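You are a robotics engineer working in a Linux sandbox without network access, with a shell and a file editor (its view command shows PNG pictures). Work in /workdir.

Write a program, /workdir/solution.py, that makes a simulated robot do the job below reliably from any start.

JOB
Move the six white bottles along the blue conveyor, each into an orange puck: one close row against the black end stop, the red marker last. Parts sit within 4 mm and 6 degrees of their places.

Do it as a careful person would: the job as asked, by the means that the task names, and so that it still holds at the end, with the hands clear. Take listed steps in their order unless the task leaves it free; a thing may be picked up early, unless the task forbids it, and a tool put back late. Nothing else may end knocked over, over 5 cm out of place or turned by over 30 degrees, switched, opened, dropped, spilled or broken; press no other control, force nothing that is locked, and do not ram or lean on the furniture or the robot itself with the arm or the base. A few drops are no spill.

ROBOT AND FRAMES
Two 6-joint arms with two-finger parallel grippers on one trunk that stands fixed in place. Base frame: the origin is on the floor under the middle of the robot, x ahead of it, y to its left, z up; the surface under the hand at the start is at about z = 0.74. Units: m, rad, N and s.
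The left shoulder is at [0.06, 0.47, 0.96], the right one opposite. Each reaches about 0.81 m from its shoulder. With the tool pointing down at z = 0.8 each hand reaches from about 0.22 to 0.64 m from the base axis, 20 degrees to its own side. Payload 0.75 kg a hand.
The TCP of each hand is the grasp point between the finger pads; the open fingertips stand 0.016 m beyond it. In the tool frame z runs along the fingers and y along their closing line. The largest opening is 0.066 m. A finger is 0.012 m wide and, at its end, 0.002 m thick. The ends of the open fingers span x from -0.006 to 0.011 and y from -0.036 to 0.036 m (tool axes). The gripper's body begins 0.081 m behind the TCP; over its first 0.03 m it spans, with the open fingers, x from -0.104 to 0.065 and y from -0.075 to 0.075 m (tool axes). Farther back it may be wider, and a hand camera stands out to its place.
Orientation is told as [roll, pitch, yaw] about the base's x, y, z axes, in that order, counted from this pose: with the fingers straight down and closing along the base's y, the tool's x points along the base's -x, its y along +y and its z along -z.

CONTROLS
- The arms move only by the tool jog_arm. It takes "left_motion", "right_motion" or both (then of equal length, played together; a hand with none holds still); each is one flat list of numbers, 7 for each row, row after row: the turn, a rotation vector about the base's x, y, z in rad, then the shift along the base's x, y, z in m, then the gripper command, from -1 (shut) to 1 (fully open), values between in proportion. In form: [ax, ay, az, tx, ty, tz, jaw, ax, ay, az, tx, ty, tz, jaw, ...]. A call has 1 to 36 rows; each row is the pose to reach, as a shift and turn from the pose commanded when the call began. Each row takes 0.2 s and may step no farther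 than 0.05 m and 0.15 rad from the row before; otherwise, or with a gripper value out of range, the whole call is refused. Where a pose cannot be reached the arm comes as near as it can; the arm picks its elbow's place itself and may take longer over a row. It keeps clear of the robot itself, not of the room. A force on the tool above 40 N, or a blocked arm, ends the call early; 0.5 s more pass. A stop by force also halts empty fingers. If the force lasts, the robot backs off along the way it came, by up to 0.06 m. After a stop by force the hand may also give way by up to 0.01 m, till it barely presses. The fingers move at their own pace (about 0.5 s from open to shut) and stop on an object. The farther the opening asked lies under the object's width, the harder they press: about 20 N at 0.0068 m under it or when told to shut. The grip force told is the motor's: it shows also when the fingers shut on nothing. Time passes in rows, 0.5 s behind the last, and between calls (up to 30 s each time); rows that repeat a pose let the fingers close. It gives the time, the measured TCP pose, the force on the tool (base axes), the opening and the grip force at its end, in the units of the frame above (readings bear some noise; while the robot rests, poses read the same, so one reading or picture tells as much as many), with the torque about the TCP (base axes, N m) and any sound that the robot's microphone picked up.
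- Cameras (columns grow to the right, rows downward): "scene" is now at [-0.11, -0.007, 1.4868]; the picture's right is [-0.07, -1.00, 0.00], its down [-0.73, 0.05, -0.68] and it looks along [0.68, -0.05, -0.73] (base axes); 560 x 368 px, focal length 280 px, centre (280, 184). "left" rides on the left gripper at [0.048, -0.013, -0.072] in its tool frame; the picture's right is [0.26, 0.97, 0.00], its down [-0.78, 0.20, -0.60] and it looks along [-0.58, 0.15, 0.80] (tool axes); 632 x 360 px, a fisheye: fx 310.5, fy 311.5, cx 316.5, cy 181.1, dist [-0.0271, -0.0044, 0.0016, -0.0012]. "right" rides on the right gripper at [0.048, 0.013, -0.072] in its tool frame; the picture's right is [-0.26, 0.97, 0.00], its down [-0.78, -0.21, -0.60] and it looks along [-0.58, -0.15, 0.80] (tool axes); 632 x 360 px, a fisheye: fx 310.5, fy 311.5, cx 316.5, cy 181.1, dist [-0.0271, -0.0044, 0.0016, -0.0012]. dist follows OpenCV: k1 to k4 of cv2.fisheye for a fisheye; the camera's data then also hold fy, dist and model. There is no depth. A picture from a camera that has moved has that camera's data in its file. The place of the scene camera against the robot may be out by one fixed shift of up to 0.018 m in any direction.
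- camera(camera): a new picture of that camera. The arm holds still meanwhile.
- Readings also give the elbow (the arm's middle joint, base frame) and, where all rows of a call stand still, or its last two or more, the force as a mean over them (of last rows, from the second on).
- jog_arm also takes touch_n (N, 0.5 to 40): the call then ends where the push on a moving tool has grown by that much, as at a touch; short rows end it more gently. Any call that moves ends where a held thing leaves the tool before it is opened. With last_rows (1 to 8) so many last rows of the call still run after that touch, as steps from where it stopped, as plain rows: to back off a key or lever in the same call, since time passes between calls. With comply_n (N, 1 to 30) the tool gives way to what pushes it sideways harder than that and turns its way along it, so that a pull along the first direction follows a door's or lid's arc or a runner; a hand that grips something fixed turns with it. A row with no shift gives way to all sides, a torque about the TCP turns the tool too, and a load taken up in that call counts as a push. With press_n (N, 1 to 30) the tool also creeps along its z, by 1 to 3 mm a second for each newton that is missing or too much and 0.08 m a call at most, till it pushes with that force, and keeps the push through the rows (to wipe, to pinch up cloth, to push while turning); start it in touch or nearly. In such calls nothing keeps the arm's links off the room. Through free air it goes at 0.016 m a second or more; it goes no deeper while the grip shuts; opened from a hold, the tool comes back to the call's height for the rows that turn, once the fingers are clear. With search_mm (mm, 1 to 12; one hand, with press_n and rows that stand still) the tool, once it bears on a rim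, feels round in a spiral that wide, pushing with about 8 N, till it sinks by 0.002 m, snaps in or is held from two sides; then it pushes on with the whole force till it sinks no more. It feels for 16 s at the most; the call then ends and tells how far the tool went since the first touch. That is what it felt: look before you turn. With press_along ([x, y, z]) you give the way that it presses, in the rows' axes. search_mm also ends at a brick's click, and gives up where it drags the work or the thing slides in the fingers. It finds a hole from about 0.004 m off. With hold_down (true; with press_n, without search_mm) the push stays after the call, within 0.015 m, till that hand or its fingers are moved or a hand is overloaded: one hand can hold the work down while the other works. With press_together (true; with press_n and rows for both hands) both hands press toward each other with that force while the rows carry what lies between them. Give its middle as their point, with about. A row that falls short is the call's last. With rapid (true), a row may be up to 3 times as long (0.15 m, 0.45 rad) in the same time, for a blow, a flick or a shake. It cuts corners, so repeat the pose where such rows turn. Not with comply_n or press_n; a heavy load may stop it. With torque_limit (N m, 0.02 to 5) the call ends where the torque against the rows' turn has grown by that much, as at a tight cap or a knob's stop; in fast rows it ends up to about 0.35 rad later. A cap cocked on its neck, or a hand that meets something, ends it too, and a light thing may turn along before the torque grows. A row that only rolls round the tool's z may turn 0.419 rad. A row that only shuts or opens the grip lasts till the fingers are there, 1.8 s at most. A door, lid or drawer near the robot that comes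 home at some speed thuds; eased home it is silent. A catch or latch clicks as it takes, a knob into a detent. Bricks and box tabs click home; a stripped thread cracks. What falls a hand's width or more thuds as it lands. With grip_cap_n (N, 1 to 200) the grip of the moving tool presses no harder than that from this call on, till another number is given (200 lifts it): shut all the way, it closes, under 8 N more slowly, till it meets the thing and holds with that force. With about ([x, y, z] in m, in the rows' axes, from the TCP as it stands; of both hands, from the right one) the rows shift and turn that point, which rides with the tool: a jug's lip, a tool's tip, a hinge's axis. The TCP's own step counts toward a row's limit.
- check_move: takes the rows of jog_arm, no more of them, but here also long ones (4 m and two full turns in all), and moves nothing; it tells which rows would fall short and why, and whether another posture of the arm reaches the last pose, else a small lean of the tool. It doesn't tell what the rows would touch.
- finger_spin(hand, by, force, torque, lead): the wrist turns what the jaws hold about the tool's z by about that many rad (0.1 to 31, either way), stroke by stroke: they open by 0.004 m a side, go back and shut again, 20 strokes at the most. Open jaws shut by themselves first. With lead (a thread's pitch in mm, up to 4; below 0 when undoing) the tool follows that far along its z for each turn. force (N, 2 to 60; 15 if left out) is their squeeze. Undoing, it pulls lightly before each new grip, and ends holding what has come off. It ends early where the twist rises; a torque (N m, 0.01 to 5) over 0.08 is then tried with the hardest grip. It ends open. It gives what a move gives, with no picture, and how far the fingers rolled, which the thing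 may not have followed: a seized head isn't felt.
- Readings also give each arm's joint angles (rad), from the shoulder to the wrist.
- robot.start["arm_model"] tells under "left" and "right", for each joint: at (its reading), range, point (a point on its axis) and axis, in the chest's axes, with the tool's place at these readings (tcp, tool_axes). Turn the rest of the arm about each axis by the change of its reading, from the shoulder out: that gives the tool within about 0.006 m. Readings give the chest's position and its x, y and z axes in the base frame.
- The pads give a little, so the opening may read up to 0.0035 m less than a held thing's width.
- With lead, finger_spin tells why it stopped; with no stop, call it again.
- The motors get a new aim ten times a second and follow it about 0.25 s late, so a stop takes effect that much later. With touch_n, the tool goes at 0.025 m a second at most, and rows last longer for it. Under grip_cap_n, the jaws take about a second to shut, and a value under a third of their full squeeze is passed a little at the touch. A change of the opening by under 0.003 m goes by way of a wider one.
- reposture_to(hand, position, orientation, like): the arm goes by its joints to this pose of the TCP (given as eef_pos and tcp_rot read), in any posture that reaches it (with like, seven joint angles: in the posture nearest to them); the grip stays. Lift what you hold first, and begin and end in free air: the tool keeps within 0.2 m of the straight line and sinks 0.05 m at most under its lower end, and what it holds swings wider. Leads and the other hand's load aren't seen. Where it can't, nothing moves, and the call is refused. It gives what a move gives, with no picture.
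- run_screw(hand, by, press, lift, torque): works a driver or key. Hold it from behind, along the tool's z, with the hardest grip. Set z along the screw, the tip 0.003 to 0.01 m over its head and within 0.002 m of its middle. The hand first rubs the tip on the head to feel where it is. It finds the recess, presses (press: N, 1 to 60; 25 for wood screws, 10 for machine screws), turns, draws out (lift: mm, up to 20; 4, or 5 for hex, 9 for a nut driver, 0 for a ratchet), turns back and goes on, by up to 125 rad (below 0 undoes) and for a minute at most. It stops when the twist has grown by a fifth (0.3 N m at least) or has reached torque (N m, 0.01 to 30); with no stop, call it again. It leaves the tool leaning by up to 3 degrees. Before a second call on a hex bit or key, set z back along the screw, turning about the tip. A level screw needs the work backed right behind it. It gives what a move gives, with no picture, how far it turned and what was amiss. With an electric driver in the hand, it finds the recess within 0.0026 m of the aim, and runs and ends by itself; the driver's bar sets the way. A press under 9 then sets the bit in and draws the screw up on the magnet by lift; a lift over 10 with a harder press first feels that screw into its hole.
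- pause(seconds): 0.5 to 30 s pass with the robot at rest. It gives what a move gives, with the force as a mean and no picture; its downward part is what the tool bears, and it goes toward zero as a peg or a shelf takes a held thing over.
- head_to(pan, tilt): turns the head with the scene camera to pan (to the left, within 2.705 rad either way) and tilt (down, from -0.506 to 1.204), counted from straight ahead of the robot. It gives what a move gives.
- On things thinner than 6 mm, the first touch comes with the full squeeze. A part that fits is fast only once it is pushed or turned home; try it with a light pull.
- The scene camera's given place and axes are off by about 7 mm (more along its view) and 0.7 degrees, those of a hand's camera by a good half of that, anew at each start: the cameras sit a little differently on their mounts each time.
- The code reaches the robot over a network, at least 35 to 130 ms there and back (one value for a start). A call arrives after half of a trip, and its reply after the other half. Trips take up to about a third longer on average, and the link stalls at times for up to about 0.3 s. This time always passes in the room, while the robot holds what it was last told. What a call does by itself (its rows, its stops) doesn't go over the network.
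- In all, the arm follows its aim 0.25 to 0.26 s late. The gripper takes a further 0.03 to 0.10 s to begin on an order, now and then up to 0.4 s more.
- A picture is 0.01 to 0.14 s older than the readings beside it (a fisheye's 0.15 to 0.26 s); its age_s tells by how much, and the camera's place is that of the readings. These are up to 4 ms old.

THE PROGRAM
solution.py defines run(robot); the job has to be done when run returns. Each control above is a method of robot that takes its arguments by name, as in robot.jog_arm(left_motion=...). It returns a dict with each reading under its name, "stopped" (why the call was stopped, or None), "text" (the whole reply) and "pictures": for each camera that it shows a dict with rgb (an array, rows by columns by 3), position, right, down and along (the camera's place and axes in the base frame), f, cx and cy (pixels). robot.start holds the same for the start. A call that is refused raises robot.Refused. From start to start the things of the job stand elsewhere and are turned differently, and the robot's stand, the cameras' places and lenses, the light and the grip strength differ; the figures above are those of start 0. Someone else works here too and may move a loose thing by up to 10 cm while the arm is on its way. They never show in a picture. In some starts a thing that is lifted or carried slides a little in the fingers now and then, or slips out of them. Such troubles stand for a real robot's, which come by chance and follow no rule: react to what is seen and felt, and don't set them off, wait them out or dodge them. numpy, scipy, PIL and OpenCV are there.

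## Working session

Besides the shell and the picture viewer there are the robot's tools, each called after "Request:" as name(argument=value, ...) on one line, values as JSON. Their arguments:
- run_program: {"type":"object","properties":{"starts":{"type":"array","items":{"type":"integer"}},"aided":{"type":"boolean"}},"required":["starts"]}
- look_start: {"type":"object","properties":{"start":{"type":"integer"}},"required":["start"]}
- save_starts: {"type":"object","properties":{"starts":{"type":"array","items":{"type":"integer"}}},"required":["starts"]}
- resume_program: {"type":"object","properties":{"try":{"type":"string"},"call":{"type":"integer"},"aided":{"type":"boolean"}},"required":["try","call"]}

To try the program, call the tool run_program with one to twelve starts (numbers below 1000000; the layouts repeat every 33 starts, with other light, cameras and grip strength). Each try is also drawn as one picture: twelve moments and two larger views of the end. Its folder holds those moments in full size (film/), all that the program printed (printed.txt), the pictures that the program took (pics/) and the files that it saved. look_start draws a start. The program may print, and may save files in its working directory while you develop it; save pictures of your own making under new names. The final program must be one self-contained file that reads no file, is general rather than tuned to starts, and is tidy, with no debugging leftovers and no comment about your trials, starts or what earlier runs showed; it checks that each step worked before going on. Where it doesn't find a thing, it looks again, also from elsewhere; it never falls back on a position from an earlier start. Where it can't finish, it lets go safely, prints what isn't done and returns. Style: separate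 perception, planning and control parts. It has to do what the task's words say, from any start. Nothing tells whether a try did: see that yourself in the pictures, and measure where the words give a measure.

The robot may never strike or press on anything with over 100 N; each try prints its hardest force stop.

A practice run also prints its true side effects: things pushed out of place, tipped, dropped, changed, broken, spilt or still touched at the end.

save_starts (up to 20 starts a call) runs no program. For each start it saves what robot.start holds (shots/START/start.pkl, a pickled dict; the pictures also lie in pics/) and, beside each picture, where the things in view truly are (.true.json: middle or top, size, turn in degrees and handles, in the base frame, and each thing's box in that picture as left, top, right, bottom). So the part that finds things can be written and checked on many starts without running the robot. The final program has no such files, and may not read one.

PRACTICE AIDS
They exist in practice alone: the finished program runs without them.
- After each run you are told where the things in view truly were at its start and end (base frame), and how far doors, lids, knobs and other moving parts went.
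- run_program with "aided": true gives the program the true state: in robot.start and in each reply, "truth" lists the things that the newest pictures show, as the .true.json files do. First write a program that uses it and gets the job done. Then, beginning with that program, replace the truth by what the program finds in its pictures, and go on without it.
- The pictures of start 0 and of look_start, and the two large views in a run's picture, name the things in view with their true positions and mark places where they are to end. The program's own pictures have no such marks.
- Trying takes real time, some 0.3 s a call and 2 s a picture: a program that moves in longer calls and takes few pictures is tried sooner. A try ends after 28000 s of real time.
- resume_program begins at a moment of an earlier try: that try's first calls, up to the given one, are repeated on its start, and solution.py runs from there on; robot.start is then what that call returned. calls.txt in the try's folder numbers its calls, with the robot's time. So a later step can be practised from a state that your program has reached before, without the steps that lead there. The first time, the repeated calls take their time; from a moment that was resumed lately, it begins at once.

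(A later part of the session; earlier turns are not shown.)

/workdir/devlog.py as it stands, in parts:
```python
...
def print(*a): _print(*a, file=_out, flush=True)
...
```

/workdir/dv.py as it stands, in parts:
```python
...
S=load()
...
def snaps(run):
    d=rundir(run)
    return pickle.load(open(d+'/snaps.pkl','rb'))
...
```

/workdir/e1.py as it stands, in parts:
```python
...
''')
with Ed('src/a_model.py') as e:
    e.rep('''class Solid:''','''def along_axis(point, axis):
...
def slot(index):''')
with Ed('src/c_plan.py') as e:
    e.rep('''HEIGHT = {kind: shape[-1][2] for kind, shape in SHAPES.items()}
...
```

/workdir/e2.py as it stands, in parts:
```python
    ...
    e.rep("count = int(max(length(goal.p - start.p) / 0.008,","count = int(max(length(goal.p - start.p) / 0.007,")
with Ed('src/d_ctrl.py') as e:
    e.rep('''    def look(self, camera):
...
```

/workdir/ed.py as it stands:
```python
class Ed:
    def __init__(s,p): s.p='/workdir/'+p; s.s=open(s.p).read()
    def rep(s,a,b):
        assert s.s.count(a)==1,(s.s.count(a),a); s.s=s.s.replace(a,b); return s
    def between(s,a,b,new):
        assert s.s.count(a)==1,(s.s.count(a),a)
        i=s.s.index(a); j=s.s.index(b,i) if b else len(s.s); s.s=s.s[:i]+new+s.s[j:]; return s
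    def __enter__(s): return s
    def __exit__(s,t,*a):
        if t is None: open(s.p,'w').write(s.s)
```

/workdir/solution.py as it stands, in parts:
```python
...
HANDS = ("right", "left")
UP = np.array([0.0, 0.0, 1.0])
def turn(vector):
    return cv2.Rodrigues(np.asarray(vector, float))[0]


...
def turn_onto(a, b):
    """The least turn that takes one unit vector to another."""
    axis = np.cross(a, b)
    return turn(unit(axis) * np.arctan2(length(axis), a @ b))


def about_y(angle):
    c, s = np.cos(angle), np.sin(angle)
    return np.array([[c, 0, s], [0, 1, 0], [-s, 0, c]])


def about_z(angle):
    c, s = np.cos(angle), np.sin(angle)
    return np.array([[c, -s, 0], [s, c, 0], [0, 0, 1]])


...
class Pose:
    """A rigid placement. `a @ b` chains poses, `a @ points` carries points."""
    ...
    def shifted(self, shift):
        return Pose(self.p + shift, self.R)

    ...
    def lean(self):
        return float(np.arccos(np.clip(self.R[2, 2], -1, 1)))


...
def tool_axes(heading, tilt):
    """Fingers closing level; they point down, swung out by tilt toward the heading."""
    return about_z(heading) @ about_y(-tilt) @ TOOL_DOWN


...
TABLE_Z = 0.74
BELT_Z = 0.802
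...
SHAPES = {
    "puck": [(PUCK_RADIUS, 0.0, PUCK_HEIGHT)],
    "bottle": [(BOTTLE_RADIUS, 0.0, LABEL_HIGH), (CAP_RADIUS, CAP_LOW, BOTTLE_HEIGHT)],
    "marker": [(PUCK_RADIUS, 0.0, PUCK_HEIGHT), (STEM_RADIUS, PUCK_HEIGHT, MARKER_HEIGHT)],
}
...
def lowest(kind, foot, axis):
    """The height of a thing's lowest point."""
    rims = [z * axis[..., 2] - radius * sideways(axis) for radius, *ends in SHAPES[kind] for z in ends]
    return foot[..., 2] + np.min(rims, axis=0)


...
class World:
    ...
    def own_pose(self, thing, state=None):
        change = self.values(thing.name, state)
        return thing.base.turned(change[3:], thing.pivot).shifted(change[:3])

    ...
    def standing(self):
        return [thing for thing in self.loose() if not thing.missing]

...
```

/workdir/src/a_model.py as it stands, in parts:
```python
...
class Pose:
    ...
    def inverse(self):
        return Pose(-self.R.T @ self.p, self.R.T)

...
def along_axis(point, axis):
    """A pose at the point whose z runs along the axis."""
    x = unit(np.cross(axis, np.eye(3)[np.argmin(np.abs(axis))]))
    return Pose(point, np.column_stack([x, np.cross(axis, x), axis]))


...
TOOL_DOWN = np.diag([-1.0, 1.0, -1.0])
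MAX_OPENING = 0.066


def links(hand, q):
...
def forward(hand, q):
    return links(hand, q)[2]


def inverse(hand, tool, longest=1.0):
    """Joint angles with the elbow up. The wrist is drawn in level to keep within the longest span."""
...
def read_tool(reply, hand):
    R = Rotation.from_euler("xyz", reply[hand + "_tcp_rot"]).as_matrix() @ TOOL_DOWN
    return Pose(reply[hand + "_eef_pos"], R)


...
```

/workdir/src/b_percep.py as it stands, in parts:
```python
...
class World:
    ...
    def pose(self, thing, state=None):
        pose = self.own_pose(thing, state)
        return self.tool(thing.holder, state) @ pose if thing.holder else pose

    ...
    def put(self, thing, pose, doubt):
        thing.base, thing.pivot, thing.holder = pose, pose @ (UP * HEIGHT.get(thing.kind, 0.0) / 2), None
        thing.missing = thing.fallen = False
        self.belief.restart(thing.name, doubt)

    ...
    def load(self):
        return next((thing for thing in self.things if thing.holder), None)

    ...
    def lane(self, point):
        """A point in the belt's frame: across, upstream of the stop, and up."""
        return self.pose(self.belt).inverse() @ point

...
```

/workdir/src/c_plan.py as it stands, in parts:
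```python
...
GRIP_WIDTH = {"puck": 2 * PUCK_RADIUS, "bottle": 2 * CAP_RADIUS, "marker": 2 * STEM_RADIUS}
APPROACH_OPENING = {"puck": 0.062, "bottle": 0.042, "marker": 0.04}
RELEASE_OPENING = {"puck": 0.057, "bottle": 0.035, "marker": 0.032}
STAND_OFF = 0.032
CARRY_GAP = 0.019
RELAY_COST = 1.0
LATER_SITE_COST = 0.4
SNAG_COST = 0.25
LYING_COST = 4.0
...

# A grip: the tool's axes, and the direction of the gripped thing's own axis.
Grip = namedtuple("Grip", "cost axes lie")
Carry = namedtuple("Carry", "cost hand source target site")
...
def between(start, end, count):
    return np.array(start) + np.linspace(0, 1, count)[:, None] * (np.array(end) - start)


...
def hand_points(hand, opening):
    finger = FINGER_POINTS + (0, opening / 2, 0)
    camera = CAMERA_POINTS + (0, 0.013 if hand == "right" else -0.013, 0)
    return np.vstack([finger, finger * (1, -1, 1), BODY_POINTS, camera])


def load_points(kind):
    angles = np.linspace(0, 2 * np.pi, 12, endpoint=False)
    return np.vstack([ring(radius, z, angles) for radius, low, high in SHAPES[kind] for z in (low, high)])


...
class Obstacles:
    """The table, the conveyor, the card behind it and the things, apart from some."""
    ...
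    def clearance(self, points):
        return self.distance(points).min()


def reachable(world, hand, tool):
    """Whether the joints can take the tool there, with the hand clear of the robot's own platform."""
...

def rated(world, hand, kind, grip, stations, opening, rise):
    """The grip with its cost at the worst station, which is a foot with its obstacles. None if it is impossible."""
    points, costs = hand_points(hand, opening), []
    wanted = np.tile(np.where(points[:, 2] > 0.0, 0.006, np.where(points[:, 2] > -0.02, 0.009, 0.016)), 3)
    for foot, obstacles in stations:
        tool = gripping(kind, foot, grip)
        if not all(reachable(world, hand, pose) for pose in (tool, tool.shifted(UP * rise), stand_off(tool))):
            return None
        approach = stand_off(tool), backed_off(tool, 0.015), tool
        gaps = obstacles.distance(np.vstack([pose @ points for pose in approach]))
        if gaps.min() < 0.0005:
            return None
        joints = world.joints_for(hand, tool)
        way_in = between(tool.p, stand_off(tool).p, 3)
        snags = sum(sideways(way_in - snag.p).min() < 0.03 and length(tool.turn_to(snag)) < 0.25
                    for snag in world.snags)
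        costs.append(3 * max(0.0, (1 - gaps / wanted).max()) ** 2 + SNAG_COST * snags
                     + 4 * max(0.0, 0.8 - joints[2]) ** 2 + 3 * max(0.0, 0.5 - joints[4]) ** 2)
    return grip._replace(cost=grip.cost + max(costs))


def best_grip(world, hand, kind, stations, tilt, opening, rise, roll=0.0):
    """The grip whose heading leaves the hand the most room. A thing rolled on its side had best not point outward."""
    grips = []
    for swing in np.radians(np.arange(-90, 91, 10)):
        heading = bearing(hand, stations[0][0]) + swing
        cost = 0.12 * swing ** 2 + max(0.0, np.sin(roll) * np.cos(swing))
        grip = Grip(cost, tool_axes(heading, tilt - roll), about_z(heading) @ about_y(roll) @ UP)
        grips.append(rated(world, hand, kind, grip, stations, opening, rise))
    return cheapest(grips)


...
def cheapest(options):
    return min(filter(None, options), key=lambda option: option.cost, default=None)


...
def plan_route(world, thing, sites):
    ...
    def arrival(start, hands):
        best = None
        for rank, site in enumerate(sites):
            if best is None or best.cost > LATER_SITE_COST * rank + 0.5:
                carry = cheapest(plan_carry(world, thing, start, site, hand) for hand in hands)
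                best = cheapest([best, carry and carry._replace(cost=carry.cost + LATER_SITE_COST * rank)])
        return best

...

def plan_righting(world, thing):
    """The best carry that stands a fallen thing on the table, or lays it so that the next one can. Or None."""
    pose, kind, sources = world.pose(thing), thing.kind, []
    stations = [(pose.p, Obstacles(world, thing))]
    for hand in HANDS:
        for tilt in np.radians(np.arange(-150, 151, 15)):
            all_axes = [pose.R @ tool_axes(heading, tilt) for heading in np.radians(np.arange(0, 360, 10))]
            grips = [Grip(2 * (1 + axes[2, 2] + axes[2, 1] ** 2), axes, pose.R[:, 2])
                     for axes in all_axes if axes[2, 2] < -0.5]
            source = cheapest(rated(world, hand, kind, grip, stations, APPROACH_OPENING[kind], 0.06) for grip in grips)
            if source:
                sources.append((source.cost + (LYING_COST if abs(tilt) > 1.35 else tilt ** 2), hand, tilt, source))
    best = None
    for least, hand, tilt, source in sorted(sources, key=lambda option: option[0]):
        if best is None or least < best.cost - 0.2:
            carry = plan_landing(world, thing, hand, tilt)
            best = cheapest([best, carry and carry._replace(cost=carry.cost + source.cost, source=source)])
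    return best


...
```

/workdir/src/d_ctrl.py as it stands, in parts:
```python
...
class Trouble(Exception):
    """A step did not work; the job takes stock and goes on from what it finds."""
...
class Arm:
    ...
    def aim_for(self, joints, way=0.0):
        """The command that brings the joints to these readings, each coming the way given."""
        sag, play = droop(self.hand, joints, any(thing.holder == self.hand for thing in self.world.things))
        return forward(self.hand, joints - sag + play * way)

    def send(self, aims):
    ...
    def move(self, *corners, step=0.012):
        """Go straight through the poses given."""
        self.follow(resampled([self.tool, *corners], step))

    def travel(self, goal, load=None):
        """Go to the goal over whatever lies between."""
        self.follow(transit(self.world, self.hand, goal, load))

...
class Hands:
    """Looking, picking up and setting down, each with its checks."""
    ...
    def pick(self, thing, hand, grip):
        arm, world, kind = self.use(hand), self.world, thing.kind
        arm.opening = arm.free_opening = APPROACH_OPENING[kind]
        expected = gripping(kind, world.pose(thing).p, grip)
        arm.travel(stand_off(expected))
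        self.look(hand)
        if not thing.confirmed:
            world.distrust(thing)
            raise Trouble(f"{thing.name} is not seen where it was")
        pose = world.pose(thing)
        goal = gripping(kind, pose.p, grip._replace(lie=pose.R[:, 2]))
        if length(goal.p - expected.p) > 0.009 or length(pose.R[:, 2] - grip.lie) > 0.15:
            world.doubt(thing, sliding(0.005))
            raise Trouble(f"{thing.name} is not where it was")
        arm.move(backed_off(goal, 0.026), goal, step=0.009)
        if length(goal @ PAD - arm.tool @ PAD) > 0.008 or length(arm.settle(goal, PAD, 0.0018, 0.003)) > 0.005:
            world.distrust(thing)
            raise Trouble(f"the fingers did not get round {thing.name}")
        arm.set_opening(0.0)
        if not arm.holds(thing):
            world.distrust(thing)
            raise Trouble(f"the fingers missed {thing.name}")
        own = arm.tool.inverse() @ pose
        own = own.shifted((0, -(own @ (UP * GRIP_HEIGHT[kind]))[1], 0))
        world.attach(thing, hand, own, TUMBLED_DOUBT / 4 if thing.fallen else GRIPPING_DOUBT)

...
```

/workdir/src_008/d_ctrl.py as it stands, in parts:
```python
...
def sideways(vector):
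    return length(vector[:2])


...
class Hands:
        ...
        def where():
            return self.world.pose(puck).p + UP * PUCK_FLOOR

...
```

Request:
run_program(starts=[66,68,69,72,75,76], aided=true)

```text
start 66: the program ran to its end; ended at 786 s after 429 calls; force stops 0; side effects: none; picture: runs/024_start66/film.png
truly, at the start (base frame, m): orange puck middle [0.384, -0.291, 0.754], turned 86.0 degrees; white bottle middle [0.567, 0.035, 0.85], turned -62.0 degrees; orange puck middle [0.442, -0.155, 0.754], turned 56.0 degrees; white bottle middle [0.564, 0.087, 0.85], turned -53.0 degrees; orange puck middle [0.349, -0.218, 0.754], turned -86.0 degrees; white bottle middle [0.566, 0.139, 0.85], turned -60.0 degrees; orange puck middle [0.315, -0.141, 0.754], turned 158.0 degrees; white bottle middle [0.564, 0.191, 0.85], turned -112.0 degrees; orange puck middle [0.314, -0.059, 0.754], turned -169.0 degrees; white bottle middle [0.565, 0.243, 0.85], turned -90.0 degrees; orange puck middle [0.425, -0.007, 0.754], turned -33.0 degrees; white bottle middle [0.567, 0.295, 0.85], turned -61.0 degrees; red lot marker middle [0.328, 0.102, 0.788], turned 108.0 degrees
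truly, at the end (base frame, m): orange puck middle [0.565, -0.465, 0.816], turned 130.0 degrees; white bottle middle [0.565, -0.466, 0.856], turned -114.0 degrees; white bottle middle [0.566, -0.415, 0.856], turned -97.0 degrees; orange puck middle [0.565, -0.364, 0.816], turned 37.0 degrees; white bottle middle [0.565, -0.364, 0.856], turned -123.0 degrees; orange puck middle [0.565, -0.415, 0.816], turned 151.0 degrees; white bottle middle [0.564, -0.314, 0.856], turned -169.0 degrees; white bottle middle [0.565, -0.264, 0.856], turned -136.0 degrees; white bottle middle [0.566, -0.212, 0.856], turned -108.0 degrees; red lot marker middle [0.285, -0.282, 0.788], turned -75.0 degrees; leaflet middle [0.742, -0.125, 0.873], turned -87.0 degrees
done

start 68: the program ran to its end; ended at 748 s after 408 calls; force stops 0; side effects: none; picture: runs/024_start68/film.png
truly, at the start (base frame, m): orange puck middle [0.362, -0.166, 0.754], turned 90.0 degrees; white bottle middle [0.567, 0.135, 0.85], turned -62.0 degrees; orange puck middle [0.46, -0.232, 0.754], turned -97.0 degrees; white bottle middle [0.564, 0.187, 0.85], turned -53.0 degrees; orange puck middle [0.488, -0.094, 0.754], turned -100.0 degrees; white bottle middle [0.566, 0.239, 0.85], turned -60.0 degrees; orange puck middle [0.39, -0.081, 0.754], turned -156.0 degrees; white bottle middle [0.564, 0.291, 0.85], turned -112.0 degrees; orange puck middle [0.31, 0.022, 0.754], turned 9.0 degrees; white bottle middle [0.565, 0.343, 0.85], turned -90.0 degrees; orange puck middle [0.451, 0.08, 0.754], turned -60.0 degrees; white bottle middle [0.567, 0.395, 0.85], turned -61.0 degrees; red lot marker middle [0.463, 0.175, 0.788], turned -6.0 degrees
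truly, at the end (base frame, m): white bottle middle [0.566, -0.365, 0.856], turned -153.0 degrees; white bottle middle [0.566, -0.314, 0.856], turned -94.0 degrees; orange puck middle [0.566, -0.163, 0.816], turned -165.0 degrees; white bottle middle [0.565, -0.264, 0.856], turned -91.0 degrees; white bottle middle [0.565, -0.214, 0.856], turned -158.0 degrees; orange puck middle [0.565, -0.213, 0.816], turned 11.0 degrees; white bottle middle [0.566, -0.164, 0.856], turned -153.0 degrees; orange puck middle [0.565, -0.113, 0.816], turned -113.0 degrees; white bottle middle [0.565, -0.114, 0.856], turned -113.0 degrees; red lot marker middle [0.282, -0.149, 0.788], turned 119.0 degrees
done

start 69: the program ran to its end; ended at 859 s after 456 calls; force stops 0; side effects: none; picture: runs/024_start69/film.png
truly, at the start (base frame, m): orange puck middle [0.456, -0.249, 0.754], turned 26.0 degrees; white bottle middle [0.617, 0.185, 0.85], turned -62.0 degrees; orange puck middle [0.542, -0.11, 0.754], turned -5.0 degrees; white bottle middle [0.614, 0.237, 0.85], turned -53.0 degrees; orange puck middle [0.481, -0.007, 0.754], turned 1.0 degrees; white bottle middle [0.616, 0.289, 0.85], turned -60.0 degrees; orange puck middle [0.36, 0.04, 0.754], turned -4.0 degrees; white bottle middle [0.614, 0.341, 0.85], turned -112.0 degrees; orange puck middle [0.489, 0.112, 0.754], turned -36.0 degrees; white bottle middle [0.615, 0.393, 0.85], turned -90.0 degrees; orange puck middle [0.393, 0.213, 0.754], turned 169.0 degrees; white bottle middle [0.617, 0.445, 0.85], turned -61.0 degrees; red lot marker middle [0.496, 0.305, 0.788], turned -37.0 degrees
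truly, at the end (base frame, m): orange puck middle [0.615, -0.315, 0.816], turned 73.0 degrees; white bottle middle [0.615, -0.316, 0.856], turned -111.0 degrees; orange puck middle [0.616, -0.215, 0.816], turned -57.0 degrees; white bottle middle [0.617, -0.265, 0.856], turned -142.0 degrees; orange puck middle [0.614, -0.165, 0.816], turned -57.0 degrees; white bottle middle [0.616, -0.214, 0.856], turned 71.0 degrees; orange puck middle [0.616, -0.265, 0.816], turned -100.0 degrees; white bottle middle [0.615, -0.165, 0.856], turned -162.0 degrees; orange puck middle [0.615, -0.114, 0.816], turned -65.0 degrees; white bottle middle [0.616, -0.114, 0.856], turned -178.0 degrees; orange puck middle [0.614, -0.064, 0.816], turned 176.0 degrees; white bottle middle [0.615, -0.065, 0.856], turned -143.0 degrees; red lot marker middle [0.615, -0.015, 0.85], turned -97.0 degrees
done

start 72: the program ran to its end; ended at 912 s after 468 calls; force stops 0; side effects: none; picture: runs/024_start72/film.png
truly, at the start (base frame, m): orange puck middle [0.478, -0.173, 0.754], turned -39.0 degrees; white bottle middle [0.617, 0.235, 0.85], turned -62.0 degrees; orange puck middle [0.543, -0.069, 0.754], turned 14.0 degrees; white bottle middle [0.614, 0.287, 0.85], turned -53.0 degrees; orange puck middle [0.454, 0.075, 0.754], turned 114.0 degrees; white bottle middle [0.616, 0.339, 0.85], turned -60.0 degrees; orange puck middle [0.541, 0.034, 0.754], turned 159.0 degrees; white bottle middle [0.614, 0.391, 0.85], turned -112.0 degrees; orange puck middle [0.453, 0.171, 0.754], turned 154.0 degrees; white bottle middle [0.615, 0.443, 0.85], turned -90.0 degrees; orange puck middle [0.526, 0.281, 0.754], turned 163.0 degrees; white bottle middle [0.617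, 0.495, 0.85], turned -61.0 degrees; red lot marker middle [0.308, 0.184, 0.788], turned -34.0 degrees
truly, at the end (base frame, m): orange puck middle [0.615, -0.264, 0.816], turned -7.0 degrees; white bottle middle [0.615, -0.264, 0.856], turned -103.0 degrees; orange puck middle [0.615, -0.213, 0.816], turned -40.0 degrees; white bottle middle [0.615, -0.214, 0.856], turned -140.0 degrees; orange puck middle [0.615, -0.163, 0.816], turned 86.0 degrees; white bottle middle [0.615, -0.164, 0.856], turned -162.0 degrees; orange puck middle [0.615, -0.113, 0.816], turned 148.0 degrees; white bottle middle [0.615, -0.114, 0.856], turned 176.0 degrees; orange puck middle [0.615, -0.062, 0.816], turned -174.0 degrees; white bottle middle [0.616, -0.063, 0.856], turned 7.0 degrees; orange puck middle [0.615, -0.013, 0.816], turned 104.0 degrees; white bottle middle [0.615, -0.014, 0.856], turned -82.0 degrees; red lot marker middle [0.614, 0.037, 0.85], turned -52.0 degrees
done

start 75: the program ran to its end; ended at 856 s after 440 calls; force stops 0; side effects: none; picture: runs/024_start75/film.png
truly, at the start (base frame, m): orange puck middle [0.395, -0.343, 0.754], turned 51.0 degrees; white bottle middle [0.557, 0.124, 0.85], turned 166.0 degrees; orange puck middle [0.368, -0.163, 0.754], turned -37.0 degrees; white bottle middle [0.564, 0.187, 0.85], turned -53.0 degrees; orange puck middle [0.486, -0.094, 0.754], turned 168.0 degrees; white bottle middle [0.566, 0.239, 0.85], turned -60.0 degrees; orange puck middle [0.347, -0.064, 0.754], turned -178.0 degrees; white bottle middle [0.564, 0.291, 0.85], turned -112.0 degrees; orange puck middle [0.461, 0.07, 0.754], turned 159.0 degrees; white bottle middle [0.565, 0.343, 0.85], turned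 -90.0 degrees; orange puck middle [0.355, 0.144, 0.754], turned -21.0 degrees; white bottle middle [0.567, 0.395, 0.85], turned -61.0 degrees; red lot marker middle [0.451, 0.248, 0.788], turned -30.0 degrees
truly, at the end (base frame, m): orange puck middle [0.565, -0.366, 0.816], turned 102.0 degrees; white bottle middle [0.565, -0.366, 0.856], turned 99.0 degrees; orange puck middle [0.564, -0.315, 0.816], turned -166.0 degrees; white bottle middle [0.565, -0.315, 0.856], turned -110.0 degrees; orange puck middle [0.566, -0.214, 0.816], turned 116.0 degrees; white bottle middle [0.563, -0.266, 0.856], turned -116.0 degrees; orange puck middle [0.564, -0.266, 0.816], turned -174.0 degrees; white bottle middle [0.566, -0.215, 0.856], turned -168.0 degrees; orange puck middle [0.565, -0.164, 0.816], turned 78.0 degrees; white bottle middle [0.566, -0.164, 0.856], turned -157.0 degrees; orange puck middle [0.565, -0.115, 0.816], turned -87.0 degrees; white bottle middle [0.566, -0.115, 0.856], turned -109.0 degrees; red lot marker middle [0.564, -0.065, 0.85], turned -107.0 degrees
done

start 76: the program ran to its end; ended at 361 s after 200 calls; force stops 0; side effects: none; picture: runs/024_start76/film.png
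truly, at the start (base frame, m): orange puck middle [0.427, -0.297, 0.754], turned 51.0 degrees; white bottle middle [0.559, 0.111, 0.85], turned 144.0 degrees; orange puck middle [0.385, -0.176, 0.754], turned -105.0 degrees; white bottle middle [0.564, 0.187, 0.85], turned -53.0 degrees; orange puck middle [0.458, -0.094, 0.754], turned -164.0 degrees; white bottle middle [0.566, 0.239, 0.85], turned -60.0 degrees; orange puck middle [0.504, 0.038, 0.754], turned 97.0 degrees; white bottle middle [0.564, 0.291, 0.85], turned -112.0 degrees; orange puck middle [0.4, 0.044, 0.754], turned 131.0 degrees; white bottle middle [0.565, 0.343, 0.85], turned -90.0 degrees; orange puck middle [0.474, 0.189, 0.754], turned -13.0 degrees; white bottle middle [0.567, 0.395, 0.85], turned -61.0 degrees; red lot marker middle [0.404, 0.295, 0.788], turned -22.0 degrees
truly, at the end (base frame, m): orange puck middle [0.566, -0.365, 0.816], turned 108.0 degrees; white bottle middle [0.565, -0.365, 0.856], turned 79.0 degrees; orange puck middle [0.565, -0.315, 0.816], turned -90.0 degrees; white bottle middle [0.565, -0.316, 0.856], turned -130.0 degrees; orange puck middle [0.565, -0.264, 0.816], turned -136.0 degrees; white bottle middle [0.509, -0.187, 0.758], turned -180.0 degrees; orange puck middle [0.504, 0.038, 0.754], turned 97.0 degrees; white bottle middle [0.564, 0.291, 0.85], turned -112.0 degrees; orange puck middle [0.4, 0.044, 0.754], turned 131.0 degrees; white bottle middle [0.565, 0.343, 0.85], turned -90.0 degrees; orange puck middle [0.474, 0.189, 0.754], turned -13.0 degrees; white bottle middle [0.567, 0.395, 0.85], turned -61.0 degrees; red lot marker middle [0.404, 0.295, 0.788], turned -22.0 degrees
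done
```

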